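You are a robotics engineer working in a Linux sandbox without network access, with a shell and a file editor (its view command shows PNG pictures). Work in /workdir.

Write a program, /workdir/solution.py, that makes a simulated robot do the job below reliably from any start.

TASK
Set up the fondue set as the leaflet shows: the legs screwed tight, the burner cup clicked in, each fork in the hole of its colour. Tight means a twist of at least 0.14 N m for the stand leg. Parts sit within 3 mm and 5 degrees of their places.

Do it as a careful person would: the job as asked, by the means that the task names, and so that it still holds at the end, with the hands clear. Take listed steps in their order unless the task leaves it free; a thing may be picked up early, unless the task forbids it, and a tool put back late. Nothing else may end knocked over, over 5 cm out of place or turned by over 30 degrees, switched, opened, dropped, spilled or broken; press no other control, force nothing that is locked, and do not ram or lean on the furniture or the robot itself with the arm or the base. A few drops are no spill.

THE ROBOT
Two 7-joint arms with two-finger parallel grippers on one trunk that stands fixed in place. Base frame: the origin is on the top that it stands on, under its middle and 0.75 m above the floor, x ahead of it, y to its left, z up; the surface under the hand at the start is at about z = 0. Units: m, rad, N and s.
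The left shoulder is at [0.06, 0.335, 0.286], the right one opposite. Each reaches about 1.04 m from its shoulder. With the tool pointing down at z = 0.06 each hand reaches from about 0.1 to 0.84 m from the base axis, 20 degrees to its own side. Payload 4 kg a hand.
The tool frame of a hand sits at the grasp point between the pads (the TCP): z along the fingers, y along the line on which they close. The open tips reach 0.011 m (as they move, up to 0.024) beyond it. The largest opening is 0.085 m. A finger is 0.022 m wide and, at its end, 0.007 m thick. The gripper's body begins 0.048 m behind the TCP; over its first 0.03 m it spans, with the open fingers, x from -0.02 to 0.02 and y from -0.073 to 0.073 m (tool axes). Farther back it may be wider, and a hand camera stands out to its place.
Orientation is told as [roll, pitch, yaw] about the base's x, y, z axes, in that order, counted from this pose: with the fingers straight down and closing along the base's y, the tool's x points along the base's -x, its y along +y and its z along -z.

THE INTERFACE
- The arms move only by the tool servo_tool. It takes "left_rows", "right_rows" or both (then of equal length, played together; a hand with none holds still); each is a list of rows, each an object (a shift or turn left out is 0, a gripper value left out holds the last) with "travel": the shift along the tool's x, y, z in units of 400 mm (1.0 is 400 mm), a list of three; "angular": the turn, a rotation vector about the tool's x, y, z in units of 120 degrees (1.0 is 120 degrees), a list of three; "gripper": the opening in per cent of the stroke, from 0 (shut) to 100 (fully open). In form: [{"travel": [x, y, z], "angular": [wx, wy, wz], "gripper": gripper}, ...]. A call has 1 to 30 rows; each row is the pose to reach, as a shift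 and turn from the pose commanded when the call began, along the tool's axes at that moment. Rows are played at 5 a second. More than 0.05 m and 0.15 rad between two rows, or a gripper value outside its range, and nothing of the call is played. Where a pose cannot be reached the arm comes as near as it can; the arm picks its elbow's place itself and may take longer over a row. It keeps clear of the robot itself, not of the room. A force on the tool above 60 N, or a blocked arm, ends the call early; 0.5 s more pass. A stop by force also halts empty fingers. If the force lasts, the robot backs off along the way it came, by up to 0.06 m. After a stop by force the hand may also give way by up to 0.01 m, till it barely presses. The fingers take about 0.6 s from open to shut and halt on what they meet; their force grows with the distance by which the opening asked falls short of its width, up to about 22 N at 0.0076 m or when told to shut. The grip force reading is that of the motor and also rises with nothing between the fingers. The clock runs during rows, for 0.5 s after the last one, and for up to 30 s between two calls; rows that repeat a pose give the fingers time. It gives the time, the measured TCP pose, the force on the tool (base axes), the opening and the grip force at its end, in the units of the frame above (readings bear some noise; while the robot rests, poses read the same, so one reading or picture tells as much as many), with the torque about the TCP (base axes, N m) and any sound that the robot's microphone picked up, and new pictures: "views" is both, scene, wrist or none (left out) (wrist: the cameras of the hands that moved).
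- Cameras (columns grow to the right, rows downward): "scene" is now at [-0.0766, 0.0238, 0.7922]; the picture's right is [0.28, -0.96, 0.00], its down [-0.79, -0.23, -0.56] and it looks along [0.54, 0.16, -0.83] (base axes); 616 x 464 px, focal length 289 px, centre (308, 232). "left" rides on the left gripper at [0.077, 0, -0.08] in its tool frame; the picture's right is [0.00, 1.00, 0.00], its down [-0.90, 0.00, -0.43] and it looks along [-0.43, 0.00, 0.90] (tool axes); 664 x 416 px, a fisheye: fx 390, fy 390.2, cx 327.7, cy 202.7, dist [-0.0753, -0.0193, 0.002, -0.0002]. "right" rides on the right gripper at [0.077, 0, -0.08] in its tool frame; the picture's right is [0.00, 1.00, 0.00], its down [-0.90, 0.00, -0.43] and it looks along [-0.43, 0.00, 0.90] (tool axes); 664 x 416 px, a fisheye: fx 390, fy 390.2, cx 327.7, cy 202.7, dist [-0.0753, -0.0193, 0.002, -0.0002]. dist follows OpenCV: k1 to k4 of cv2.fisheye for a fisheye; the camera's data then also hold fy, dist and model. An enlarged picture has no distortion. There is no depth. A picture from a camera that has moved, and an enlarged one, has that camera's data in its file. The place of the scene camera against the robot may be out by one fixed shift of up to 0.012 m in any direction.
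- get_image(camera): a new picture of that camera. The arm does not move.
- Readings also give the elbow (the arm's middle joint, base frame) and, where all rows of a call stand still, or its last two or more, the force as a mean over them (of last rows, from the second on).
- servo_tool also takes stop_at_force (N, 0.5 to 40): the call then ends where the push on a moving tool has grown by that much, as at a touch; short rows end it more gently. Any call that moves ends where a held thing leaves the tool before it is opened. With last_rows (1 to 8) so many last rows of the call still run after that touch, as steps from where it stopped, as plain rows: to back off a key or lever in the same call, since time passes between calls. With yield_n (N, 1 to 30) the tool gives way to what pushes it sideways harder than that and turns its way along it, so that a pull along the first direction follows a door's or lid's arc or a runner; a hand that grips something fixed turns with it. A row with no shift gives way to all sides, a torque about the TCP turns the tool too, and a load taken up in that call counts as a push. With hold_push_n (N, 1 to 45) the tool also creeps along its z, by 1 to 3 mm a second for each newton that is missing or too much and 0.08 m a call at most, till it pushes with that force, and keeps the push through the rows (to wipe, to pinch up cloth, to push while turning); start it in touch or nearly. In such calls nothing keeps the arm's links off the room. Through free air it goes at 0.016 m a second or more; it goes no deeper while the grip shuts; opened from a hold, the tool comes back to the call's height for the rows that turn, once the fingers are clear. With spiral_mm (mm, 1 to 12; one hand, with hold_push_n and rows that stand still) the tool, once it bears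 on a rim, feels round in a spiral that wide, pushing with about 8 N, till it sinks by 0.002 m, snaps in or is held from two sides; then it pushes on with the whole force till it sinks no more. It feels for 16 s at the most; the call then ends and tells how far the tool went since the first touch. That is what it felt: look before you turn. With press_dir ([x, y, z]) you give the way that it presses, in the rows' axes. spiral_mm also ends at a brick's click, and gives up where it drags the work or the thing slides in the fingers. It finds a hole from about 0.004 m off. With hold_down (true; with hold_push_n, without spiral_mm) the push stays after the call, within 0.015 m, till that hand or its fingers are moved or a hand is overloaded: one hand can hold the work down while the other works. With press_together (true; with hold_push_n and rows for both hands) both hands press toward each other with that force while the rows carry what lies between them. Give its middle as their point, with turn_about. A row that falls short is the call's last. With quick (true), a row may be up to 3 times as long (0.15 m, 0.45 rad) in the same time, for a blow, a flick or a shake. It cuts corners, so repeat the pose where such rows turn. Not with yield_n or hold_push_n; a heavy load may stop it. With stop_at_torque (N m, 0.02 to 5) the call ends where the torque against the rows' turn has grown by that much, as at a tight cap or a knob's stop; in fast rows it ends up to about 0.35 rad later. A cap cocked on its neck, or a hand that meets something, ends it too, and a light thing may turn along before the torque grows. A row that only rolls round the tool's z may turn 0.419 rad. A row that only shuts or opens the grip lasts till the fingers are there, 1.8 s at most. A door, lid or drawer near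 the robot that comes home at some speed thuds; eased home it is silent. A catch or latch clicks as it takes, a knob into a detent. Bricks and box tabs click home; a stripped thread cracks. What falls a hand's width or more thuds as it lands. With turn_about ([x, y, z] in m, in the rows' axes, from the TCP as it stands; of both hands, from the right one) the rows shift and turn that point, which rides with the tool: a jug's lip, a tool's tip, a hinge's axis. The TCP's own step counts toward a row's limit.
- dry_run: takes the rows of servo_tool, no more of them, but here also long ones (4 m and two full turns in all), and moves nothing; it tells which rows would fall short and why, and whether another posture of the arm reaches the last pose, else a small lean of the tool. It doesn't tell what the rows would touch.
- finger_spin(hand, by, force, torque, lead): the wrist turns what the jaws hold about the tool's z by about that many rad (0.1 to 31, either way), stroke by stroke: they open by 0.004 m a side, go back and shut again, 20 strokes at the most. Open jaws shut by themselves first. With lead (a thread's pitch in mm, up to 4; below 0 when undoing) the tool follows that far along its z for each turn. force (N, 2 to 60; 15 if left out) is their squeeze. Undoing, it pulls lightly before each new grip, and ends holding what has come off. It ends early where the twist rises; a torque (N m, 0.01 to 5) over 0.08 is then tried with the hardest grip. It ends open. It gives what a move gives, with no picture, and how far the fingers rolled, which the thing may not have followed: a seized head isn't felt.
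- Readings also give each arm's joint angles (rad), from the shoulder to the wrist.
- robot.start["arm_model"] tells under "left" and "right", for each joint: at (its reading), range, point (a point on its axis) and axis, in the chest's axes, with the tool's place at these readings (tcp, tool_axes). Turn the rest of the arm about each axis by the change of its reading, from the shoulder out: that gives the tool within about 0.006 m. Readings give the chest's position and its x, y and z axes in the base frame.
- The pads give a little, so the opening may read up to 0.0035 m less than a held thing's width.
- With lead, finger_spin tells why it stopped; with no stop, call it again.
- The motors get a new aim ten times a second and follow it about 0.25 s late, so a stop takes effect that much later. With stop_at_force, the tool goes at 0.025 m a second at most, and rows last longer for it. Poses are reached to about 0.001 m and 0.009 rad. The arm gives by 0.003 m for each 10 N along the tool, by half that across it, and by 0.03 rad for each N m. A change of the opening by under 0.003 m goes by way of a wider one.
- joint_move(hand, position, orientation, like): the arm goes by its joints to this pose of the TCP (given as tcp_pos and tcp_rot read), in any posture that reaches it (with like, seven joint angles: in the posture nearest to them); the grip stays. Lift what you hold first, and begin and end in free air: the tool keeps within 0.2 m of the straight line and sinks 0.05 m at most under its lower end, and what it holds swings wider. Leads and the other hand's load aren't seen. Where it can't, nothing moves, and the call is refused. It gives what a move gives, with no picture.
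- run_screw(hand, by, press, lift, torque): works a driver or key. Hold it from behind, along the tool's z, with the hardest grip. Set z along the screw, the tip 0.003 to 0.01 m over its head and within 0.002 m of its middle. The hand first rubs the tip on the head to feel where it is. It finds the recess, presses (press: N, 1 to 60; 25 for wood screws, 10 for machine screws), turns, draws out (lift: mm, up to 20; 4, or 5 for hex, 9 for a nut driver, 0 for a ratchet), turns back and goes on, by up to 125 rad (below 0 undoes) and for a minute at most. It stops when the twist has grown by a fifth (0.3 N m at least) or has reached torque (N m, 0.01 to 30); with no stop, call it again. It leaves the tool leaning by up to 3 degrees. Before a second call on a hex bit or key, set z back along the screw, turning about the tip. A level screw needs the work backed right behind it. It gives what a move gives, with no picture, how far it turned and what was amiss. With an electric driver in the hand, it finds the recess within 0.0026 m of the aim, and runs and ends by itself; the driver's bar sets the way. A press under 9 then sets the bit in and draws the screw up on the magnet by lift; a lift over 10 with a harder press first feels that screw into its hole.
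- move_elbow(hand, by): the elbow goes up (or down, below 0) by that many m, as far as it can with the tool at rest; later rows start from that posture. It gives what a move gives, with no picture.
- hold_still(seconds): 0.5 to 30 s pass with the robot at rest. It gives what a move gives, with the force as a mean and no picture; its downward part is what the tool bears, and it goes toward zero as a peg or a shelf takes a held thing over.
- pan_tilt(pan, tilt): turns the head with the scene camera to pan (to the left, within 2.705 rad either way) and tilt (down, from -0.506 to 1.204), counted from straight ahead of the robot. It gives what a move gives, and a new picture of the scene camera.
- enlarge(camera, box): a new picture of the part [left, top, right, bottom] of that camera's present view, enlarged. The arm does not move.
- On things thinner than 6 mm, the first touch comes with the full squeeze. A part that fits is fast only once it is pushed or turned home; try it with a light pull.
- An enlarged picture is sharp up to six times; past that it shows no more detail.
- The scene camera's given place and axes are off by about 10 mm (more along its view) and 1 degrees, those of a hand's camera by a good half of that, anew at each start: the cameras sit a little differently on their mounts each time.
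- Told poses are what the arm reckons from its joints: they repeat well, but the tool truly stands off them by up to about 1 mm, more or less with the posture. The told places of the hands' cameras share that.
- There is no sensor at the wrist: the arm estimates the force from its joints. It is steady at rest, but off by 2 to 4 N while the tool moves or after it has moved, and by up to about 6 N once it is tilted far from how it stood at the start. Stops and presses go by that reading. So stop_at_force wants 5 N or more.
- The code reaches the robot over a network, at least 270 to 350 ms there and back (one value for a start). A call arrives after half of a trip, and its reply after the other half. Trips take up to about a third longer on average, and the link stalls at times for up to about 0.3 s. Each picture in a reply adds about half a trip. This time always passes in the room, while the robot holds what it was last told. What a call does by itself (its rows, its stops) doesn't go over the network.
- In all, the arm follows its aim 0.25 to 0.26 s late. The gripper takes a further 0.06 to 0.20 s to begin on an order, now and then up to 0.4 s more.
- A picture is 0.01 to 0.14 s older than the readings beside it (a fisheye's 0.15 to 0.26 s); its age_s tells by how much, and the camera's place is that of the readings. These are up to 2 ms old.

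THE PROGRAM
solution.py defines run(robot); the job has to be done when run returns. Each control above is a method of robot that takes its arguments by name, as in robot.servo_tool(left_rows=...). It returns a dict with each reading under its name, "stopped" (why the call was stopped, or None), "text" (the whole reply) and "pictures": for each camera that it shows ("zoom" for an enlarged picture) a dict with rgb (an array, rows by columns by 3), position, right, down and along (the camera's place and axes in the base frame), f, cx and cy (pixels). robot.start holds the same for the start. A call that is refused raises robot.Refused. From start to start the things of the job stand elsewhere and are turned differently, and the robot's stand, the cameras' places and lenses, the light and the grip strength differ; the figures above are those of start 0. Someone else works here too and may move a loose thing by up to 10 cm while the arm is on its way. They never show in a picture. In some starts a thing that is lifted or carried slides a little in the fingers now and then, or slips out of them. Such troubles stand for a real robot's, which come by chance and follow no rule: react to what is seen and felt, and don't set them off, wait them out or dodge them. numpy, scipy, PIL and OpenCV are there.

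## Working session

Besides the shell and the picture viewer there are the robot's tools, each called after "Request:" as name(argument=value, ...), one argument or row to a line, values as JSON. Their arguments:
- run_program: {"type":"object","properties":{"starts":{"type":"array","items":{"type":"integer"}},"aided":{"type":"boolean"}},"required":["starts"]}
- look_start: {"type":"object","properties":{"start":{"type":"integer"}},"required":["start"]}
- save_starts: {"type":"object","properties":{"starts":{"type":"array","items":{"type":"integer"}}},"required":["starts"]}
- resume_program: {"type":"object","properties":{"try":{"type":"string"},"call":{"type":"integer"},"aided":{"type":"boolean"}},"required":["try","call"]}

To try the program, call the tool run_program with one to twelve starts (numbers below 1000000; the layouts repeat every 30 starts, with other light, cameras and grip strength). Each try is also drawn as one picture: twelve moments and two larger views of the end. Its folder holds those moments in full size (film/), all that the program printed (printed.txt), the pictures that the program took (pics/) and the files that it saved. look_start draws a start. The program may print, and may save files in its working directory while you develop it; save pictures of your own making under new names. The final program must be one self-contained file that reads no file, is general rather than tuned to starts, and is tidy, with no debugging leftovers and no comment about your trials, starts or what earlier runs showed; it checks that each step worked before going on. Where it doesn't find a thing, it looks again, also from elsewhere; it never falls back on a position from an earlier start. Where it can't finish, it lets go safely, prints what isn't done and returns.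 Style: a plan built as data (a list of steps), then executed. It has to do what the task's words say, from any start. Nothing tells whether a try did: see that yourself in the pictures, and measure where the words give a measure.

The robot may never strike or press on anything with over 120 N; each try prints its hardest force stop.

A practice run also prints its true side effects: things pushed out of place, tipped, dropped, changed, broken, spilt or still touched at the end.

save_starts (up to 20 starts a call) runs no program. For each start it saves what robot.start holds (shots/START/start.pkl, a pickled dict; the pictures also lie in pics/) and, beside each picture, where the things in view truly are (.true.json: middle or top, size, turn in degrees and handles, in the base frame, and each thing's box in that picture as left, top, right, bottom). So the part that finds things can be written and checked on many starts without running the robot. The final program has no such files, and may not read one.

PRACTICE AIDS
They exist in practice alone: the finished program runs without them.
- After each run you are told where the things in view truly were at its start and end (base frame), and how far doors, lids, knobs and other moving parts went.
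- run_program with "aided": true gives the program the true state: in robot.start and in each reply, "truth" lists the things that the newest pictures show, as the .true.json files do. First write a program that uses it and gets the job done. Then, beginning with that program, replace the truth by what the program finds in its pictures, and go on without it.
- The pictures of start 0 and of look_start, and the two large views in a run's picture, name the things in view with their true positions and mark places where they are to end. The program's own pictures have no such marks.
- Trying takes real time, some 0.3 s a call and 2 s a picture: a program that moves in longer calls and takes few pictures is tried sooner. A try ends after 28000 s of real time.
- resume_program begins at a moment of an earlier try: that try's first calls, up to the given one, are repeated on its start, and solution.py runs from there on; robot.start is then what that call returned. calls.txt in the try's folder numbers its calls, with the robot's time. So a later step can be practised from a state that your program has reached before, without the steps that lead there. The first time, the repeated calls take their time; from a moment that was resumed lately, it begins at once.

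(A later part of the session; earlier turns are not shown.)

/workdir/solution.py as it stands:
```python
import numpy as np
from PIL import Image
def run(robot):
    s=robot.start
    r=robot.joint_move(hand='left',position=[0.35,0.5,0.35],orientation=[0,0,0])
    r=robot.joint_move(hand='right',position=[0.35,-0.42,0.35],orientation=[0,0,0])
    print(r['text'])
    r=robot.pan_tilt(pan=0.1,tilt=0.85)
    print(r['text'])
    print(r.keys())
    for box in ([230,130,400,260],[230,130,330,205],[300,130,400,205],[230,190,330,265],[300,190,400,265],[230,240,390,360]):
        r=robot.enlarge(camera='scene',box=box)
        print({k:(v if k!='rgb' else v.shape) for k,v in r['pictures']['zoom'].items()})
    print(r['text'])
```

View /workdir/runs/004_start0/film.png

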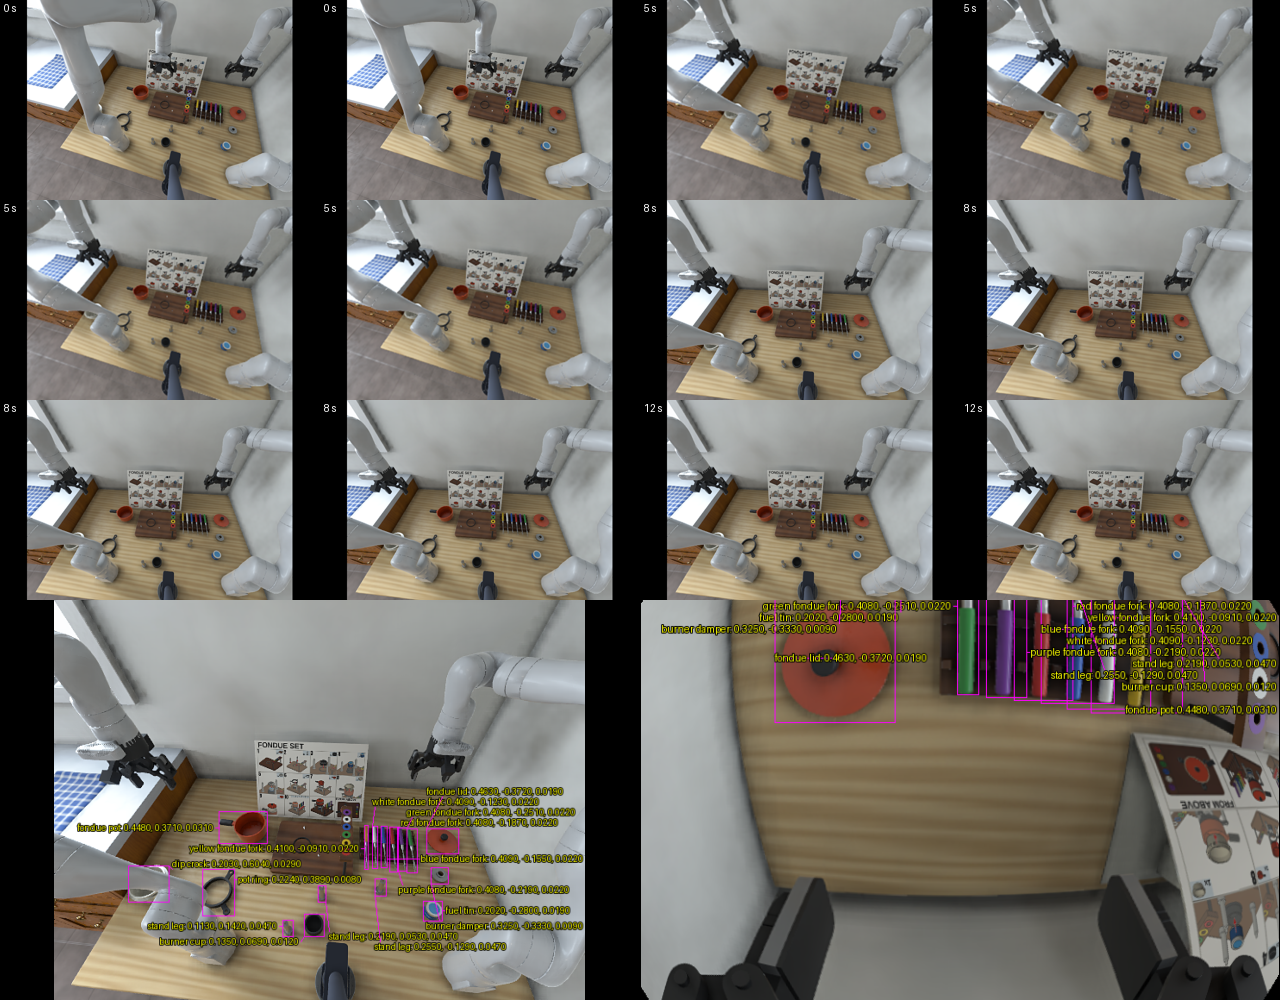

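View /workdir/runs/004_start0/pics/005_zoom.png

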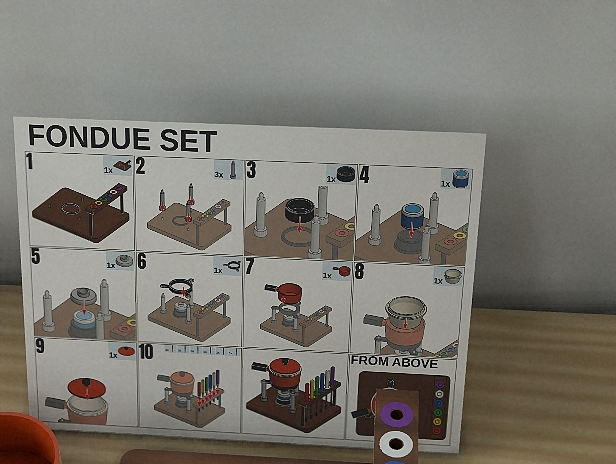

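View /workdir/runs/004_start0/pics/006_zoom.png

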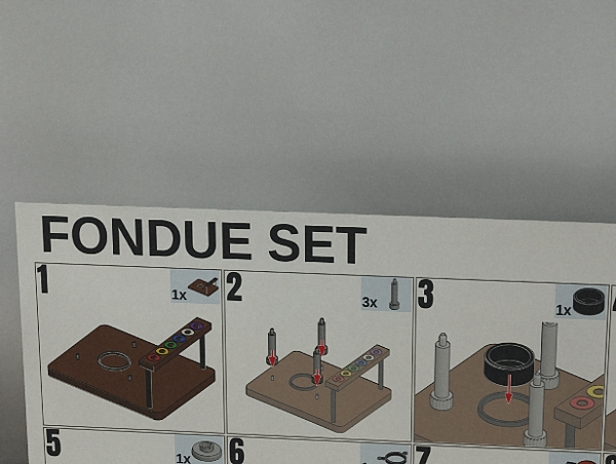

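View /workdir/runs/004_start0/pics/009_zoom.png

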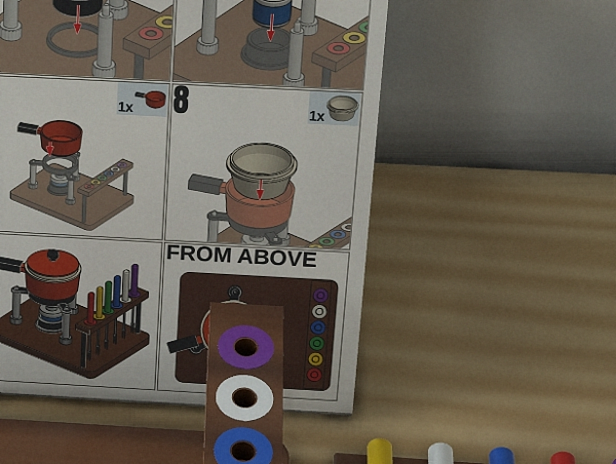

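View /workdir/runs/004_start0/pics/010_zoom.png

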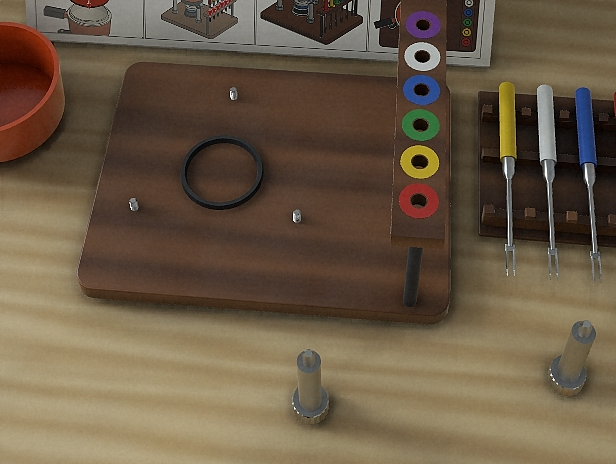

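```bash
cd /workdir; mkdir -p v; python3 - <<'EOF'
import pickle, numpy as np, cv2
for k in range(5):
    ims=[]
    for s in range(6*k,6*k+6):
        d=pickle.load(open(f'shots/{s}/start.pkl','rb'))
        im=d['pictures']['scene']['rgb'][:,:,::-1].copy()
        cv2.putText(im,str(s),(5,20),0,0.7,(0,0,255),2)
        ims.append(im)
        p=d['pictures']
        print(s,d['left_tcp_pos'],d['right_tcp_pos'],d['left_elbow'],d['right_elbow'],d['chest position'],d['head pan, tilt'],p['scene']['position'],p['scene']['f'],p['left']['f'],p['right']['f'],im.shape,p['left']['rgb'].shape)
    cv2.imwrite(f'v/m{k}.png',np.vstack([np.hstack(ims[:3]),np.hstack(ims[3:])]))
EOF
```

```text
0 [0.4312, 0.1604, 0.2869] [0.5282, -0.2468, 0.262] [0.1901, 0.342, 0.686] [0.2749, -0.4219, 0.6361] [0.0002, -0.0, 0.2861] [0.279, 0.972] [-0.0766  0.0238  0.7922] 289.2 390.0 390.0 (464, 616, 3) (416, 664, 3)
1 [0.4708, 0.2709, 0.3321] [0.3654, -0.0908, 0.3378] [0.1913, 0.411, 0.6771] [0.1401, -0.3039, 0.6981] [0.0003, -0.0001, 0.286] [0.244, 1.045] [-0.082   0.0193  0.786 ] 283.4 390.0 390.0 (464, 616, 3) (416, 664, 3)
2 [0.4541, -0.0733, 0.3516] [0.4312, -0.4555, 0.2968] [0.227, 0.1409, 0.623] [0.187, -0.2731, 0.6831] [-0.0001, 0.0002, 0.2857] [-0.134, 1.124] [-0.0875 -0.0098  0.7801] 272.3 390.0 390.0 (464, 616, 3) (416, 664, 3)
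3 [0.5427, -0.0267, 0.2783] [0.3551, -0.5167, 0.3556] [0.3089, 0.1829, 0.5919] [0.097, -0.3432, 0.705] [0.0001, 0.0001, 0.2859] [-0.393, 1.101] [-0.0905 -0.0288  0.7816] 256.8 390.0 390.0 (464, 616, 3) (416, 664, 3)
4 [0.5431, -0.0052, 0.2846] [0.3586, -0.5052, 0.3586] [0.2979, 0.191, 0.6041] [0.0941, -0.34, 0.705] [0.0001, -0.0002, 0.2858] [-0.091, 1.086] [-0.0836 -0.007   0.7829] 271.1 390.0 390.0 (464, 616, 3) (416, 664, 3)
5 [0.4595, -0.0189, 0.3593] [0.3811, -0.4976, 0.3318] [0.22, 0.184, 0.6471] [0.119, -0.3359, 0.7021] [-0.0, 0.0001, 0.2857] [-0.093, 1.14] [-0.0888 -0.0066  0.7788] 274.8 390.0 390.0 (464, 616, 3) (416, 664, 3)
6 [0.5364, -0.0859, 0.2599] [0.4348, -0.5606, 0.2758] [0.33, 0.1511, 0.554] [0.2061, -0.366, 0.6789] [-0.0001, -0.0, 0.2857] [-0.145, 1.114] [-0.0866 -0.0108  0.7808] 280.6 390.0 390.0 (464, 616, 3) (416, 664, 3)
7 [0.5424, 0.0362, 0.3098] [0.3544, -0.4545, 0.3441] [0.3031, 0.2402, 0.6171] [0.0669, -0.337, 0.7069] [0.0, 0.0001, 0.2857] [0.017, 1.14] [-0.0884  0.0012  0.7788] 241.0 390.0 390.0 (464, 616, 3) (416, 664, 3)
8 [0.4275, 0.169, 0.3406] [0.488, -0.2393, 0.2748] [0.1662, 0.3378, 0.6932] [0.246, -0.4289, 0.6501] [-0.0001, 0.0001, 0.2858] [0.12, 1.042] [-0.0798  0.0097  0.7863] 312.8 390.0 390.0 (464, 616, 3) (416, 664, 3)
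9 [0.4541, 0.0721, 0.255] [0.4347, -0.3258, 0.2601] [0.2411, 0.2831, 0.6629] [0.25, -0.072, 0.5581] [-0.0003, 0.0001, 0.286] [0.079, 1.122] [-0.087   0.0058  0.7801] 268.8 390.0 390.0 (464, 616, 3) (416, 664, 3)
10 [0.4603, -0.0119, 0.3585] [0.4371, -0.646, 0.2911] [0.2829, 0.2462, 0.633] [0.2202, -0.4272, 0.6631] [0.0001, 0.0001, 0.286] [-0.288, 1.08] [-0.086  -0.0219  0.7833] 297.1 390.0 390.0 (464, 616, 3) (416, 664, 3)
11 [0.5431, 0.0173, 0.3307] [0.471, -0.5127, 0.3382] [0.304, 0.2201, 0.611] [0.2251, -0.3169, 0.6732] [0.0001, -0.0001, 0.2858] [-0.105, 1.094] [-0.0844 -0.008   0.7822] 242.1 390.0 390.0 (464, 616, 3) (416, 664, 3)
12 [0.5413, 0.0506, 0.3134] [0.4032, -0.3645, 0.3086] [0.302, 0.255, 0.622] [0.1669, -0.5719, 0.6141] [0.0001, -0.0001, 0.2859] [-0.14, 1.086] [-0.084  -0.0107  0.7829] 252.8 390.0 390.0 (464, 616, 3) (416, 664, 3)
13 [0.4597, 0.0112, 0.3589] [0.4289, -0.4576, 0.2508] [0.2459, 0.2421, 0.6531] [0.1991, -0.2802, 0.68] [0.0, 0.0002, 0.2858] [-0.012, 1.1] [-0.0846 -0.001   0.7818] 249.2 390.0 390.0 (464, 616, 3) (416, 664, 3)
14 [0.5381, -0.0756, 0.3165] [0.4007, -0.4927, 0.3143] [0.323, 0.142, 0.5551] [0.1449, -0.3251, 0.698] [-0.0, -0.0, 0.2858] [-0.173, 1.1] [-0.0857 -0.013   0.7818] 229.9 390.0 390.0 (464, 616, 3) (416, 664, 3)
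15 [0.3683, 0.0789, 0.3553] [0.3786, -0.2609, 0.3462] [0.1428, 0.2948, 0.6968] [0.1758, -0.5012, 0.6531] [0.0001, -0.0001, 0.2858] [0.066, 1.175] [-0.0919  0.0045  0.7765] 312.6 390.0 390.0 (464, 616, 3) (416, 664, 3)
16 [0.4472, 0.1038, 0.2954] [0.5019, -0.413, 0.2925] [0.2121, 0.3, 0.677] [0.2439, -0.2401, 0.6542] [-0.0001, -0.0, 0.2856] [0.133, 1.107] [-0.0858  0.0098  0.7814] 312.2 390.0 390.0 (464, 616, 3) (416, 664, 3)
17 [0.3687, -0.0741, 0.3583] [0.4005, -0.4899, 0.322] [0.1781, 0.176, 0.659] [0.143, -0.3229, 0.6981] [-0.0001, 0.0, 0.2856] [-0.18, 1.101] [-0.086  -0.0134  0.7816] 313.5 390.0 390.0 (464, 616, 3) (416, 664, 3)
18 [0.5356, 0.0924, 0.291] [0.443, -0.3151, 0.2948] [0.2942, 0.292, 0.6329] [0.2361, -0.0789, 0.574] [0.0, -0.0002, 0.2857] [0.089, 1.079] [-0.0829  0.0068  0.7834] 272.5 390.0 390.0 (464, 616, 3) (416, 664, 3)
19 [0.405, 0.2165, 0.298] [0.4322, -0.1575, 0.3468] [0.215, 0.462, 0.654] [0.1869, -0.3528, 0.6862] [-0.0001, 0.0, 0.2859] [0.099, 1.201] [-0.0946  0.0066  0.7748] 311.7 390.0 390.0 (464, 616, 3) (416, 664, 3)
20 [0.5405, -0.0559, 0.3206] [0.4802, -0.5572, 0.3184] [0.2999, 0.1381, 0.574] [0.2502, -0.345, 0.661] [-0.0001, 0.0001, 0.2857] [-0.073, 1.147] [-0.0892 -0.0051  0.7783] 234.4 390.0 390.0 (464, 616, 3) (416, 664, 3)
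21 [0.3735, -0.0452, 0.2693] [0.4709, -0.57, 0.2602] [0.2151, 0.214, 0.66] [0.2451, -0.372, 0.6622] [-0.0001, -0.0, 0.286] [-0.133, 1.127] [-0.0879 -0.0096  0.7797] 293.1 390.0 390.0 (464, 616, 3) (416, 664, 3)
22 [0.4023, 0.2226, 0.2841] [0.4281, -0.1671, 0.2712] [0.203, 0.4559, 0.6608] [0.2001, -0.3588, 0.6821] [-0.0001, -0.0, 0.2858] [0.204, 1.178] [-0.0936  0.0137  0.7761] 306.8 390.0 390.0 (464, 616, 3) (416, 664, 3)
23 [0.4518, 0.0871, 0.2543] [0.4762, -0.2623, 0.3477] [0.233, 0.289, 0.667] [0.2251, -0.452, 0.6531] [0.0001, -0.0, 0.2857] [0.122, 1.1] [-0.0851  0.0091  0.7818] 281.0 390.0 390.0 (464, 616, 3) (416, 664, 3)
24 [0.4131, 0.2023, 0.3454] [0.4857, -0.2433, 0.2742] [0.21, 0.4419, 0.663] [0.239, -0.426, 0.6551] [-0.0002, 0.0001, 0.2857] [0.138, 1.077] [-0.0832  0.0106  0.7836] 301.9 390.0 390.0 (464, 616, 3) (416, 664, 3)
25 [0.5425, -0.0278, 0.3451] [0.4457, -0.4406, 0.3521] [0.307, 0.1691, 0.5861] [0.1749, -0.2827, 0.688] [-0.0001, -0.0, 0.2856] [-0.017, 1.052] [-0.0803 -0.0013  0.7854] 234.5 390.0 390.0 (464, 616, 3) (416, 664, 3)
26 [0.3651, 0.09, 0.3493] [0.4039, -0.2199, 0.3587] [0.1391, 0.3051, 0.6981] [0.16, -0.4187, 0.685] [-0.0002, -0.0001, 0.2858] [0.178, 1.126] [-0.0883  0.0129  0.7798] 266.5 390.0 390.0 (464, 616, 3) (416, 664, 3)
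27 [0.3689, 0.0728, 0.3251] [0.4671, -0.2779, 0.3492] [0.129, 0.268, 0.6959] [0.2149, -0.465, 0.6529] [0.0001, -0.0001, 0.2859] [0.024, 1.077] [-0.0825  0.0018  0.7836] 311.1 390.0 390.0 (464, 616, 3) (416, 664, 3)
28 [0.4587, 0.0336, 0.2504] [0.4534, -0.2996, 0.3377] [0.2451, 0.2442, 0.654] [0.2072, -0.4959, 0.6441] [0.0001, -0.0001, 0.2857] [0.056, 1.124] [-0.087   0.0041  0.7801] 257.8 390.0 390.0 (464, 616, 3) (416, 664, 3)
29 [0.4143, 0.1996, 0.3502] [0.4025, -0.2231, 0.3418] [0.14, 0.3502, 0.6981] [0.122, -0.357, 0.701] [-0.0, 0.0001, 0.2857] [0.239, 1.093] [-0.086   0.018   0.7824] 255.0 390.0 390.0 (464, 616, 3) (416, 664, 3)
```

View /workdir/v/m0.png

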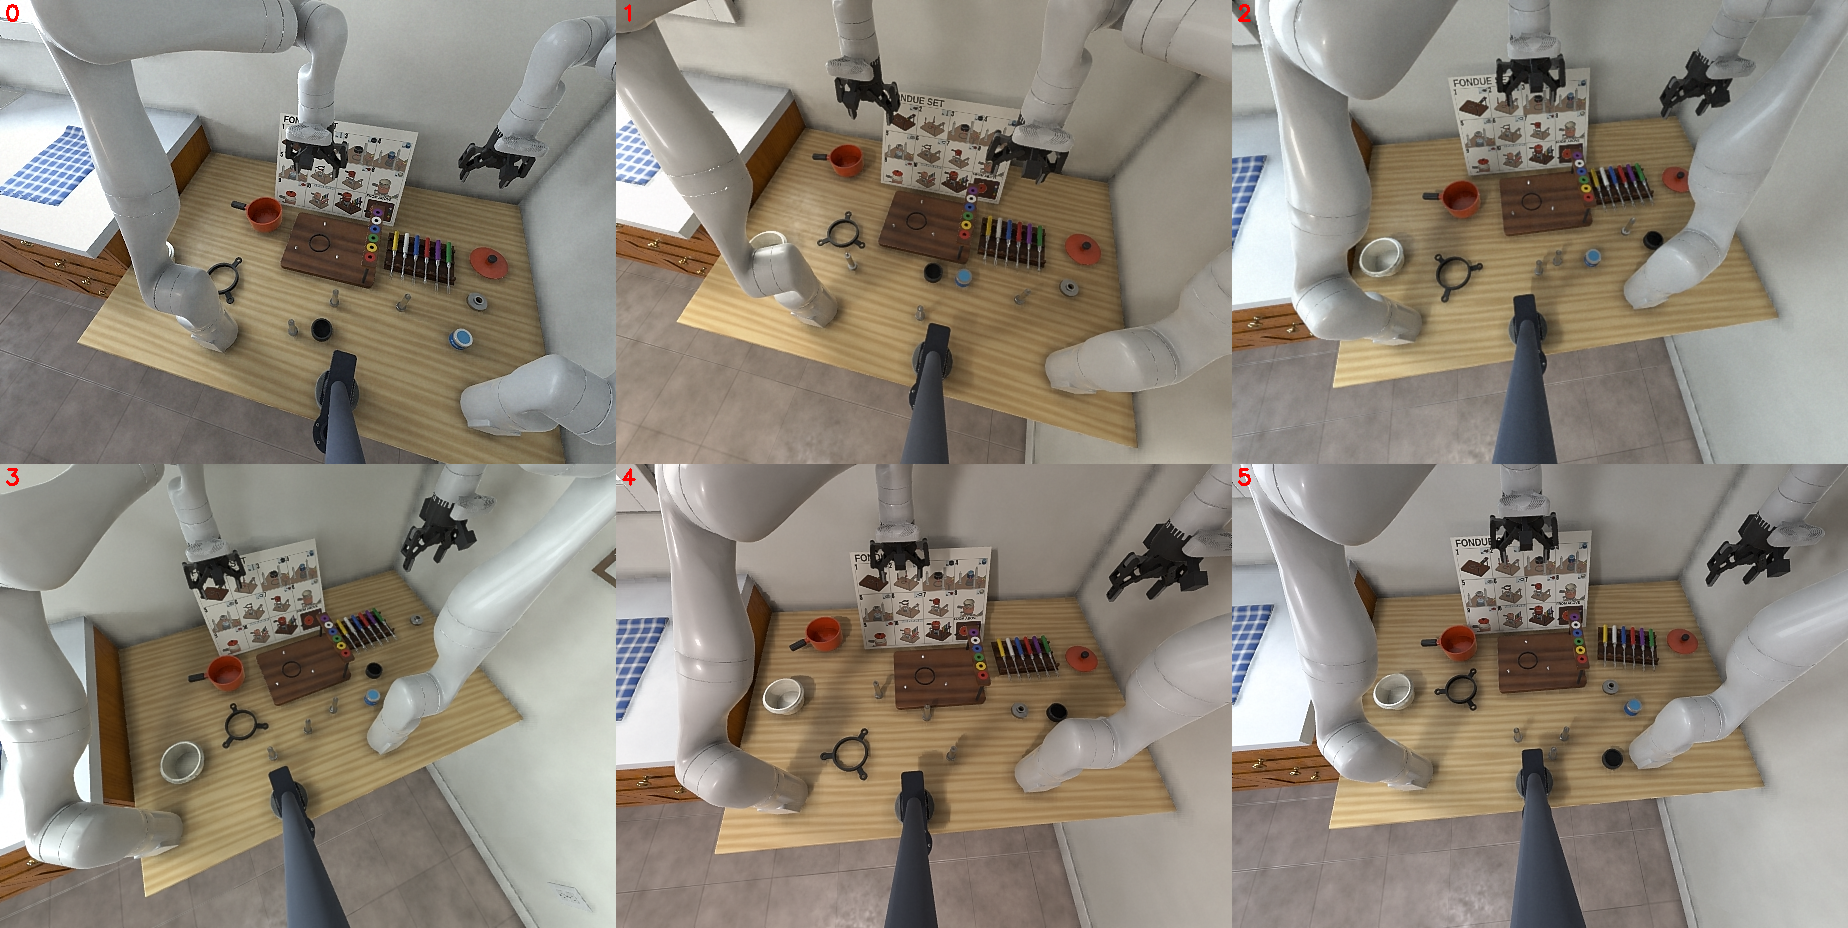

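View /workdir/v/m1.png

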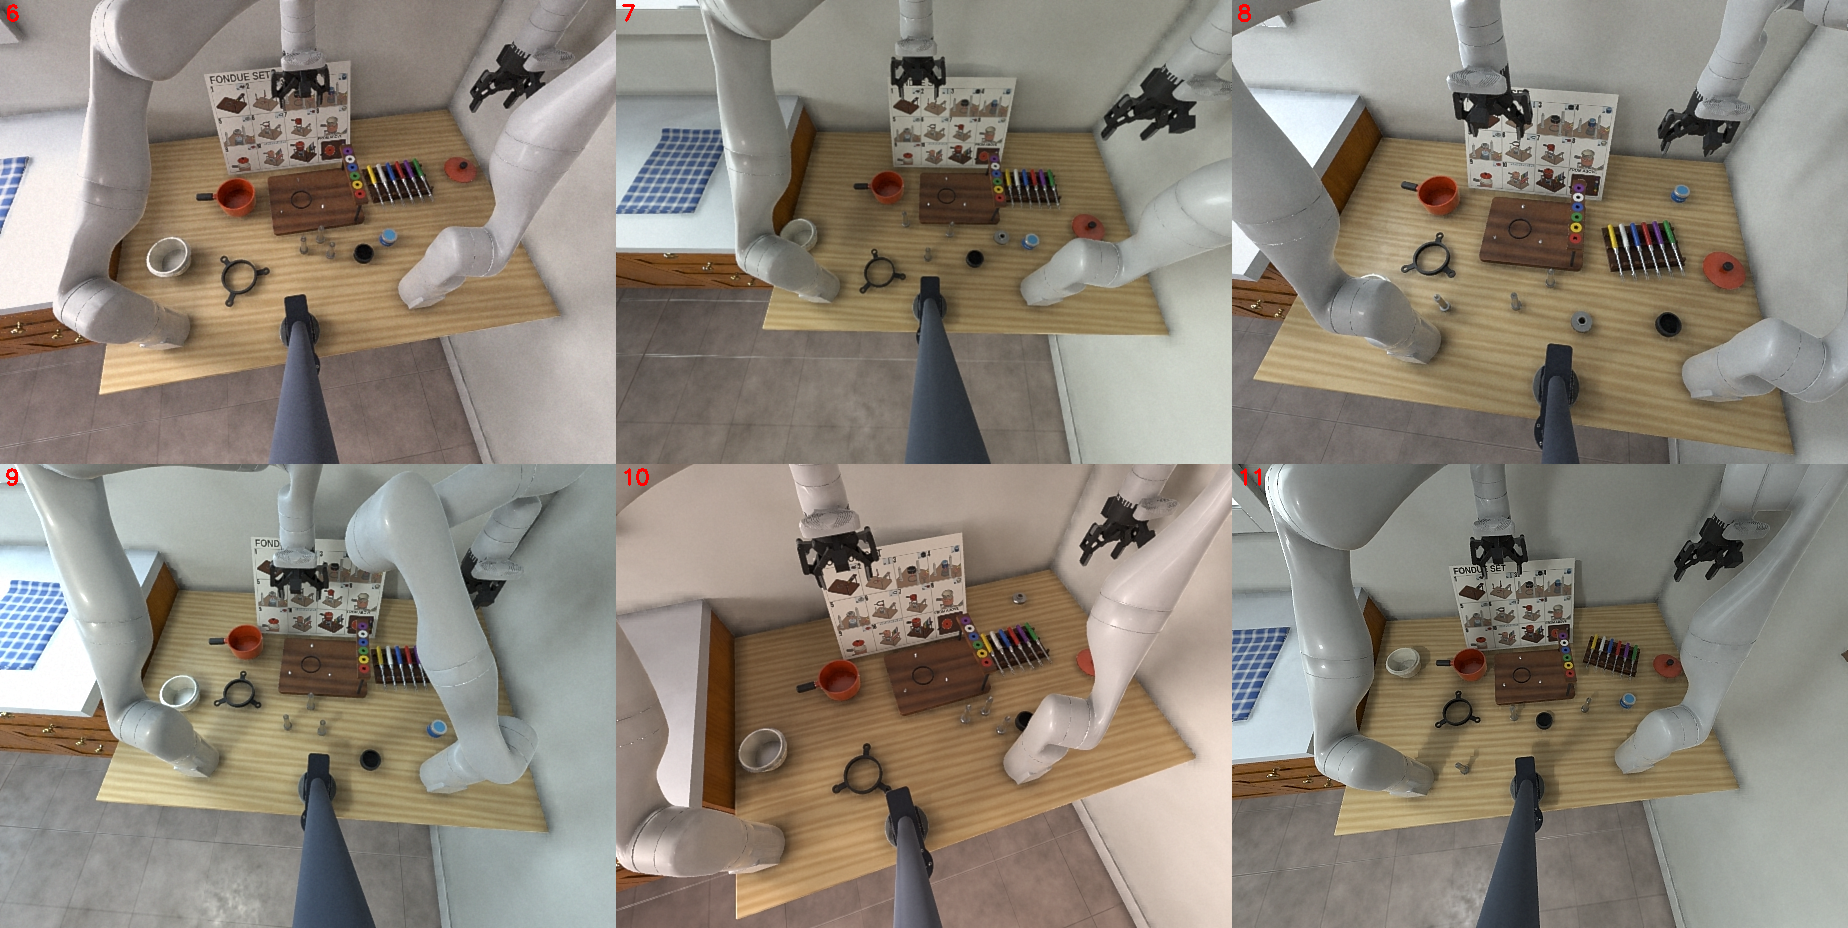

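```bash
cd /workdir; mkdir -p dev; cat > dev/lib0.py <<'EOF'
import numpy as np, pickle, math
from scipy.spatial.transform import Rotation as Rot
R0=np.diag([-1.0,1.0,-1.0])
def rpy2R(rpy): return Rot.from_euler('xyz',rpy).as_matrix()@R0
def R2rpy(R): return Rot.from_matrix(R@R0.T).as_euler('xyz')
def Rz(a): return Rot.from_rotvec([0,0,a]).as_matrix()
def Ry(a): return Rot.from_rotvec([0,a,0]).as_matrix()
def Rx(a): return Rot.from_rotvec([a,0,0]).as_matrix()
class Bot:
    def __init__(s,robot):
        s.robot=robot; s.r=robot.start; s.log=[]
    def call(s,name,**k):
        r=getattr(s.robot,name)(**k)
        if 'left_tcp_pos' in r: s.r=r
        if r.get('stopped'): print('STOP',name,r['stopped'])
        for l in r['text'].split('\n'):
            if 'leant' in l: print(l)
        return r
    def pose(s,h): return np.array(s.r[h+'_tcp_pos']),rpy2R(s.r[h+'_tcp_rot'])
    def move(s,h,p,R=None,grip=None,step=0.04,astep=0.13,**k):
        p0,Ra=s.pose(h)
        R=Ra if R is None else R
        d=Ra.T@(np.array(p)-p0); w=Rot.from_matrix(Ra.T@R).as_rotvec()
        n=max(1,math.ceil(np.linalg.norm(d)/step),math.ceil(np.linalg.norm(w)/astep))
        m=min(n,30)
        rows=[dict(travel=list(map(float,d*i/n/0.4)),angular=list(map(float,w*i/n/np.radians(120)))) for i in range(1,m+1)]
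        if grip is not None:
            for r in rows: r['gripper']=float(grip)
        r=s.call('servo_tool',**{h+'_rows':rows},views='none',**k)
        if m<n and not r['stopped']: return s.move(h,p,R,grip,step,astep,**k)
        return r
    def grip(s,h,g):
        return s.call('servo_tool',**{h+'_rows':[dict(gripper=float(g))]},views='none')
    def show(s,h,tag=''):
        r=s.r
        print(tag,r['clock'],h,r[h+'_tcp_pos'],r[h+'_tcp_rot'],'F',r[h+'_wrist_force'],'T',r[h+'_ft_torque'],'op',r[h+'_opening'],r[h+'_grasp_force'],'q',r[h+'_joint angles'],'el',r[h+'_elbow'])
    def keep(s,tag,r,cam):
        s.log.append(dict(tag=tag,pic=r['pictures'][cam],read={k:v for k,v in s.r.items() if k not in('pictures','arm_model')},own={k:v for k,v in r.items() if k!='pictures'}))
    def snap(s,cam,tag):
        r=s.call('get_image',camera=cam); s.keep(tag,r,cam); return r['pictures'][cam]
    def zoom(s,cam,pic,P,half,tag):
        u=project(pic,np.array([P]))[0]; d=np.linalg.norm(np.array(P)-pic['position'])
        H,W=pic['rgb'].shape[:2]
        hh=min(max(half/d*pic['f'],H/12),H/2); hw=hh*W/H
        cx=np.clip(u[0],hw,W-hw); cy=np.clip(u[1],hh,H-hh)
        r=s.call('enlarge',camera=cam,box=[int(round(v)) for v in (cx-hw,cy-hh,cx+hw,cy+hh)]); s.keep(tag,r,'zoom'); return r['pictures']['zoom']
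    def save(s):
        pickle.dump(s.log,open('log.pkl','wb'))
def project(c,P):
    X=(P-c['position'])@np.array([c['right'],c['down'],c['along']]).T
    if c.get('model')=='fisheye':
        r=np.hypot(X[:,0],X[:,1]); t=np.arctan2(r,X[:,2]); k=c['dist']; t2=t*t
        td=t*(1+t2*(k[0]+t2*(k[1]+t2*(k[2]+t2*k[3]))))/np.maximum(r,1e-12)
        return np.c_[c['f']*td*X[:,0]+c['cx'],c['fy']*td*X[:,1]+c['cy']]
    return np.c_[c['f']*X[:,0]/X[:,2]+c['cx'],c.get('fy',c['f'])*X[:,1]/X[:,2]+c['cy']]
EOF
cat > dev/e1.py <<'EOF'
def run(robot):
    b=Bot(robot)
    print([ (t['name'],t['centre']) for t in robot.start.get('truth',[])][:2])
    def views(h,name,P,half,pitches=(-0.0,-0.7),yaw=0):
        P=np.array(P)
        for pt in pitches:
            R=Rz(yaw)@Ry(pt)@R0
            p=P-R[:,2]*0.10
            p[2]=max(p[2],0.13)
            c=b.pose(h)[0]
            if np.linalg.norm((c-p)[:2])>0.1:
                b.move(h,[c[0],c[1],0.22]); b.move(h,[p[0],p[1],0.22],R)
            b.move(h,p,R); b.show(h,name)
            pic=b.snap(h,name+'_full')
            z=b.zoom(h,pic,P,half,name)
        c=b.pose(h)[0]
        b.move(h,[c[0],c[1],0.22],R0)
    b.move('left',[0.40,-0.03,0.28])
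    views('left','pot',[0.456,0.06,0.03],0.07)
    views('left','ring',[0.287,0.05,0.008],0.07,pitches=(0.3,-0.4))
    views('left','crock',[0.208,0.238,0.03],0.065,pitches=(0.3,-0.6),yaw=0)
    b.move('left',[0.35,0.25,0.3],R0)
    views('right','cup',[0.283,-0.427,0.012],0.035,pitches=(0.3,-0.5))
    views('right','damper',[0.43,-0.709,0.01],0.03,pitches=(0.0,-0.6))
    views('right','fork',[0.448,-0.48,0.02],0.1,pitches=(0.3,-0.4))
    b.move('right',[0.42,-0.62,0.25],R0)
    r=b.call('pan_tilt',pan=-0.35,tilt=1.0); pic=r['pictures']['scene']; b.keep('scene',r,'scene')
    for n,P,hf in (('s_leg',[0.172,-0.127,0.047],0.05),('s_tin',[0.19,-0.364,0.02],0.03),('s_lid',[0.12,-0.528,0.02],0.06),('s_board',[0.45,-0.2,0.05],0.12),('s_leaf',[0.58,-0.28,0.06],0.05),('s_leaf2',[0.58,-0.16,0.06],0.05)):
        b.zoom('scene',pic,P,hf,n)
    b.move('right',[0.38,-0.30,0.26],R0); b.show('right')
    b.move('right',[0.40,-0.25,0.22],Ry(-0.5)@R0); b.show('right')
    pic=b.snap('right','leaf_full')
    for i,box in enumerate(([0,100,332,308],[166,100,498,308],[332,100,664,308])):
        r=b.call('enlarge',camera='right',box=box); b.keep('leaf%d'%i,r,'zoom')
    b.save()
EOF
cat dev/lib0.py dev/e1.py > solution.py
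```

```text
(no output)
```

Request:
run_program(
  starts=[3],
  aided=true,
)

```text
start 3: the program ran to its end; ended at 81 s after 66 calls; force stops 0; side effects: none; picture: runs/005_start3/film.png
truly, at the start (base frame, m): red fondue fork middle [0.448, -0.504, 0.022], turned -89.0 degrees; yellow fondue fork middle [0.446, -0.408, 0.022], turned -89.0 degrees; green fondue fork middle [0.449, -0.568, 0.022], turned -89.0 degrees; blue fondue fork middle [0.447, -0.472, 0.022], turned -89.0 degrees; white fondue fork middle [0.447, -0.44, 0.022], turned -89.0 degrees; purple fondue fork middle [0.448, -0.536, 0.022], turned -89.0 degrees; fuel tin middle [0.19, -0.364, 0.019], turned -53.0 degrees; burner damper middle [0.43, -0.709, 0.009], turned -1.0 degrees; pot ring middle [0.287, 0.062, 0.008], turned -85.0 degrees; fondue pot middle [0.456, 0.081, 0.031], turned 82.0 degrees; dip crock middle [0.208, 0.238, 0.029], turned 23.0 degrees; fondue lid middle [0.12, -0.528, 0.019], turned 34.0 degrees; stand leg middle [0.137, 0.001, 0.047], turned 54.0 degrees; stand leg middle [0.172, -0.127, 0.047], turned 77.0 degrees; stand leg middle [0.204, -0.231, 0.047], turned -90.0 degrees; burner cup middle [0.283, -0.427, 0.012], turned 39.0 degrees
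truly, at the end (base frame, m): red fondue fork middle [0.448, -0.504, 0.022], turned -89.0 degrees; yellow fondue fork middle [0.446, -0.408, 0.022], turned -89.0 degrees; green fondue fork middle [0.449, -0.568, 0.022], turned -89.0 degrees; blue fondue fork middle [0.447, -0.472, 0.022], turned -89.0 degrees; white fondue fork middle [0.447, -0.44, 0.022], turned -89.0 degrees; purple fondue fork middle [0.448, -0.536, 0.022], turned -89.0 degrees; fuel tin middle [0.19, -0.364, 0.019], turned -53.0 degrees; burner damper middle [0.43, -0.709, 0.009], turned -1.0 degrees; pot ring middle [0.287, 0.062, 0.008], turned -85.0 degrees; fondue pot middle [0.456, 0.081, 0.031], turned 82.0 degrees; dip crock middle [0.208, 0.238, 0.029], turned 23.0 degrees; stand leg middle [0.137, 0.001, 0.047], turned 54.0 degrees; stand leg middle [0.172, -0.127, 0.047], turned 77.0 degrees; stand leg middle [0.204, -0.231, 0.047], turned -90.0 degrees; burner cup middle [0.283, -0.427, 0.012], turned 39.0 degrees; fondue base middle [0.395, -0.203, 0.064], turned -90.0 degrees
22, -0.07, -0.21] op 0.0853 0.1 q [1.841, 0.667, 1.028, 2.332, 0.876, 0.045, 1.229] el [-0.002, 0.0731, 0.6133]
ring 14.3 left [0.3155, 0.0492, 0.1295] [0.005, 0.305, 0.005] F [-1.0, 0.3, 1.1] T [-0.11, -0.12, 0.08] op 0.0853 0.1 q [0.56, 0.567, -0.171, 1.777, -0.12, 1.04, 2.494] el [0.2539, 0.2151, 0.6411]
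ring 17.6 left [0.2486, 0.0503, 0.1297] [-0.007, -0.4, 0.003] F [0.7, 1.0, -0.6] T [-0.18, 0.14, 0.08] op 0.0853 0.0 q [1.7, 0.323, 0.466, 2.318, 0.548, 0.464, 1.391] el [0.048, 0.194, 0.6841]
crock 24.8 left [0.2375, 0.2388, 0.1292] [0.01, 0.304, 0.0] F [-0.5, 0.2, 1.3] T [-0.04, -0.09, 0.05] op 0.0853 0.0 q [0.607, 0.286, 0.337, 2.302, -0.213, 0.878, 3.035] el [0.1622, 0.2658, 0.689]
crock 27.6 left [0.2128, 0.2378, 0.1301] [0.005, 0.037, 0.005] F [0.2, -0.6, 0.4] T [0.25, 0.07, 0.0] op 0.0853 0.2 q [0.468, 0.056, -0.047, 2.527, -0.019, 0.593, 2.639] el [0.0828, 0.3239, 0.7059]
cup 34.4 right [0.3121, -0.4261, 0.1305] [0.001, 0.302, 0.002] F [-0.2, 0.3, 0.3] T [-0.02, -0.19, 0.09] op 0.0853 0.2 q [-0.016, 0.407, 0.34, 2.087, -0.038, 0.953, -2.763] el [0.2279, -0.338, 0.6709]
cup 38.0 right [0.2692, -0.4266, 0.13] [-0.002, -0.15, 0.002] F [0.8, -2.2, -0.2] T [0.52, -0.1, 0.0] op 0.0853 0.1 q [-0.71, 0.072, -0.182, 2.531, -0.15, 0.414, -2.477] el [0.078, -0.3529, 0.7061]
damper 47.2 right [0.4304, -0.7098, 0.1298] [0.004, -0.005, 0.0] F [0.0, -0.3, -1.2] T [0.19, -0.13, -0.03] op 0.0853 0.0 q [-0.846, 0.691, -0.072, 1.459, 0.049, 0.993, -2.379] el [0.2331, -0.5339, 0.6099]
damper 50.1 right [0.3735, -0.7093, 0.1297] [-0.003, -0.593, 0.005] F [0.7, -2.4, -0.5] T [0.42, 0.02, 0.25] op 0.0853 0.0 q [-1.653, 0.66, -0.632, 1.951, -0.431, 0.421, -1.587] el [0.0321, -0.583, 0.6209]
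fork 58.1 right [0.4779, -0.48, 0.1298] [-0.004, 0.3, -0.002] F [-0.5, -1.3, -0.6] T [0.22, -0.15, -0.03] op 0.0853 0.1 q [-0.305, 0.709, -0.03, 1.473, 0.11, 1.251, -2.913] el [0.3192, -0.4169, 0.605]
fork 61.5 right [0.409, -0.4805, 0.13] [0.003, -0.405, 0.002] F [-0.1, 0.3, 0.5] T [0.15, -0.07, -0.06] op 0.0853 0.1 q [-0.984, 0.333, -0.48, 2.332, -0.353, 0.176, -2.25] el [0.13, -0.4461, 0.684]
 76.1 right [0.3793, -0.2997, 0.2588] [-0.002, -0.002, -0.002] F [0.6, -1.6, 0.5] T [0.36, -0.2, -0.02] op 0.0853 0.0 q [1.103, 0.127, 1.138, 1.958, -0.126, 1.131, -3.056] el [0.0951, -0.2811, 0.7019]
 78.2 right [0.4005, -0.251, 0.2205] [0.0, -0.499, 0.003] F [0.7, -1.0, 0.6] T [0.19, -0.01, 0.07] op 0.0853 0.0 q [2.077, 0.307, 2.049, 2.4, -0.586, 0.438, -2.737] el [0.0081, -0.2067, 0.685]
```

```bash
cd /workdir; ls runs/005_start3; head -5 runs/005_start3/printed.txt; cat > dev/sheet.py <<'EOF'
import pickle,sys,cv2,numpy as np
def sheet(ims,out,cols=3,labels=None):
    H=max(i.shape[0] for i in ims); W=max(i.shape[1] for i in ims)
    rows=(len(ims)+cols-1)//cols
    S=np.zeros((rows*H,cols*W,3),np.uint8)
    for k,i in enumerate(ims):
        i=np.ascontiguousarray(i[:,:,::-1])
        if labels: cv2.putText(i,str(labels[k]),(4,16),0,0.55,(0,255,255),2)
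        S[k//cols*H:k//cols*H+i.shape[0],k%cols*W:k%cols*W+i.shape[1]]=i
    cv2.imwrite(out,S)
if __name__=='__main__':
    L=pickle.load(open(sys.argv[1],'rb'))
    if len(sys.argv)==2:
        print([(i,e['tag']) for i,e in enumerate(L)])
    else:
        idx=[int(a) for a in sys.argv[3].split(',')]
        sheet([L[i]['pic']['rgb'] for i in idx],sys.argv[2],int(sys.argv[4]) if len(sys.argv)>4 else 2,[f"{i} {L[i]['tag']}" for i in idx])
EOF
python3 dev/sheet.py runs/005_start3/log.pkl; python3 dev/sheet.py runs/005_start3/log.pkl v/a.png 1,3,5,7,9,11;  python3 dev/sheet.py runs/005_start3/log.pkl v/b.png 13,15,17,19,21,23; python3 dev/sheet.py runs/005_start3/log.pkl v/c.png 25,26,27,28,29,30;  python3 dev/sheet.py runs/005_start3/log.pkl v/d.png 31,32,33,34; python3 -c "
import pickle
L=pickle.load(open('runs/005_start3/log.pkl','rb'))
for i in (0,1,12,13): print({k:v for k,v in L[i]['pic'].items() if k!='rgb'}, L[i]['pic']['rgb'].shape)
print(L[13]['own'])
print([t for t in L[33]['own']['truth'] if 'base' in t['name']])
"
```

```text
calls.txt
film
film.png
log.pkl
pics
printed.txt
solution.py
[('red fondue fork', [0.448, -0.504, 0.022]), ('yellow fondue fork', [0.446, -0.408, 0.022])]
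pot 5.7 left [0.4559, 0.0608, 0.1296] [0.0, 0.002, -0.002] F [-0.3, -0.4, 0.4] T [-0.08, -0.08, 0.06] op 0.0853 0.0 q [0.44, 0.606, -0.237, 1.651, 0.171, 0.906, 2.402] el [0.2781, 0.2328, 0.6319]
pot 9.1 left [0.3917, 0.0592, 0.1301] [0.003, -0.702, 0.003] F [0.8, 1.6, -2.0] T [-0.22, -0.07, -0.21] op 0.0853 0.1 q [1.841, 0.667, 1.028, 2.332, 0.876, 0.045, 1.229] el [-0.002, 0.0731, 0.6133]
ring 14.3 left [0.3155, 0.0492, 0.1295] [0.005, 0.305, 0.005] F [-1.0, 0.3, 1.1] T [-0.11, -0.12, 0.08] op 0.0853 0.1 q [0.56, 0.567, -0.171, 1.777, -0.12, 1.04, 2.494] el [0.2539, 0.2151, 0.6411]
ring 17.6 left [0.2486, 0.0503, 0.1297] [-0.007, -0.4, 0.003] F [0.7, 1.0, -0.6] T [-0.18, 0.14, 0.08] op 0.0853 0.0 q [1.7, 0.323, 0.466, 2.318, 0.548, 0.464, 1.391] el [0.048, 0.194, 0.6841]
[(0, 'pot_full'), (1, 'pot'), (2, 'pot_full'), (3, 'pot'), (4, 'ring_full'), (5, 'ring'), (6, 'ring_full'), (7, 'ring'), (8, 'crock_full'), (9, 'crock'), (10, 'crock_full'), (11, 'crock'), (12, 'cup_full'), (13, 'cup'), (14, 'cup_full'), (15, 'cup'), (16, 'damper_full'), (17, 'damper'), (18, 'damper_full'), (19, 'damper'), (20, 'fork_full'), (21, 'fork'), (22, 'fork_full'), (23, 'fork'), (24, 'scene'), (25, 's_leg'), (26, 's_tin'), (27, 's_lid'), (28, 's_board'), (29, 's_leaf'), (30, 's_leaf2'), (31, 'leaf_full'), (32, 'leaf0'), (33, 'leaf1'), (34, 'leaf2')]
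{'position': array([0.3801, 0.0611, 0.2089]), 'right': array([ 7.0e-04,  1.0e+00, -1.7e-03]), 'down': array([9.031e-01, 1.000e-04, 4.295e-01]), 'along': array([ 0.4295, -0.0018, -0.9031]), 'f': 390.0, 'cx': 327.7, 'cy': 202.7, 'fy': 390.2, 'dist': array([-0.0753, -0.0193,  0.002 , -0.0002]), 'model': 'fisheye', 'age_s': 0.233} (416, 664, 3)
{'position': array([0.38  , 0.0611, 0.209 ]), 'right': array([ 7.0e-04,  1.0e+00, -1.8e-03]), 'down': array([9.031e-01, 2.000e-04, 4.295e-01]), 'along': array([ 0.4295, -0.0019, -0.9031]), 'f': 448.5, 'cx': 335.4, 'cy': 359.4, 'age_s': 0.241} (664, 664, 3)
{'position': array([ 0.262 , -0.4263,  0.2294]), 'right': array([-1.7e-03,  1.0e+00,  8.0e-04]), 'down': array([0.9895, 0.0015, 0.1447]), 'along': array([ 0.1446,  0.001 , -0.9895]), 'f': 390.0, 'cx': 327.7, 'cy': 202.7, 'fy': 390.2, 'dist': array([-0.0753, -0.0193,  0.002 , -0.0002]), 'model': 'fisheye', 'age_s': 0.163} (416, 664, 3)
{'position': array([ 0.262 , -0.4264,  0.2295]), 'right': array([-1.8e-03,  1.0e+00,  8.0e-04]), 'down': array([0.9894, 0.0016, 0.1451]), 'along': array([ 1.451e-01,  9.000e-04, -9.894e-01]), 'f': 1235.5, 'cx': 337.7, 'cy': 396.7, 'age_s': 0.164} (664, 664, 3)
{'stopped': None, 'text': '3.17 times; it has an f, cx and cy of its own', '3.17 times; it has an f, cx and cy of its own': '', 'truth': [{'name': 'red fondue fork', 'centre': [0.448, -0.504, 0.022], 'size': [0.013, 0.013, 0.177], 'yaw': -89.0, 'tilt': 90, 'foot_top_z': [0.016, 0.028]}, {'name': 'yellow fondue fork', 'centre': [0.446, -0.408, 0.022], 'size': [0.013, 0.013, 0.177], 'yaw': -89.0, 'tilt': 90, 'foot_top_z': [0.016, 0.028]}, {'name': 'green fondue fork', 'centre': [0.449, -0.568, 0.022], 'size': [0.013, 0.013, 0.177], 'yaw': -89.0, 'tilt': 90, 'foot_top_z': [0.016, 0.028]}, {'name': 'blue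 fondue fork', 'centre': [0.447, -0.472, 0.022], 'size': [0.013, 0.013, 0.177], 'yaw': -89.0, 'tilt': 90, 'foot_top_z': [0.016, 0.028]}, {'name': 'white fondue fork', 'centre': [0.447, -0.44, 0.022], 'size': [0.013, 0.013, 0.177], 'yaw': -89.0, 'tilt': 90, 'foot_top_z': [0.016, 0.028]}, {'name': 'purple fondue fork', 'centre': [0.448, -0.536, 0.022], 'size': [0.013, 0.013, 0.177], 'yaw': -89.0, 'tilt': 90, 'foot_top_z': [0.016, 0.028]}, {'name': 'fuel tin', 'centre': [0.19, -0.364, 0.019], 'size': [0.045, 0.045, 0.038], 'yaw': -53.0, 'tilt': 0, 'foot_top_z': [0.0, 0.038]}, {'name': 'burner damper', 'centre': [0.43, -0.709, 0.009], 'size': [0.052, 0.052, 0.018], 'yaw': -1.0, 'tilt': 0, 'foot_top_z': [0.0, 0.018]}, {'name': 'pot ring', 'centre': [0.287, 0.062, 0.008], 'size': [0.151, 0.134, 0.016], 'yaw': -85.0, 'tilt': 0, 'foot_top_z': [0.0, 0.016]}, {'name': 'fondue pot', 'centre': [0.456, 0.081, 0.031], 'size': [0.18, 0.116, 0.061], 'yaw': 82.0, 'tilt': 0, 'foot_top_z': [0.0, 0.061]}, {'name': 'dip crock', 'centre': [0.208, 0.238, 0.029], 'size': [0.118, 0.118, 0.058], 'yaw': 23.0, 'tilt': 0, 'foot_top_z': [0.0, 0.058]}, {'name': 'fondue lid', 'centre': [0.12, -0.528, 0.019], 'size': [0.108, 0.108, 0.037], 'yaw': 34.0, 'tilt': 0, 'foot_top_z': [0.0, 0.037]}, {'name': 'stand leg', 'centre': [0.137, 0.001, 0.047], 'size': [0.026, 0.026, 0.093], 'yaw': 54.0, 'tilt': 0, 'foot_top_z': [0.0, 0.093]}, {'name': 'stand leg', 'centre': [0.172, -0.127, 0.047], 'size': [0.026, 0.026, 0.093], 'yaw': 77.0, 'tilt': 0, 'foot_top_z': [0.0, 0.093]}, {'name': 'stand leg', 'centre': [0.204, -0.231, 0.047], 'size': [0.026, 0.026, 0.093], 'yaw': -90.0, 'tilt': 0, 'foot_top_z': [0.0, 0.093]}, {'name': 'burner cup', 'centre': [0.283, -0.427, 0.012], 'size': [0.056, 0.056, 0.024], 'yaw': 39.0,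 'tilt': 0, 'foot_top_z': [0.0, 0.024]}]}
[{'name': 'fondue base', 'centre': [0.395, -0.203, 0.064], 'size': [0.285, 0.216, 0.128], 'yaw': -90.0, 'tilt': 0, 'foot_top_z': [0.0, 0.128]}]
```

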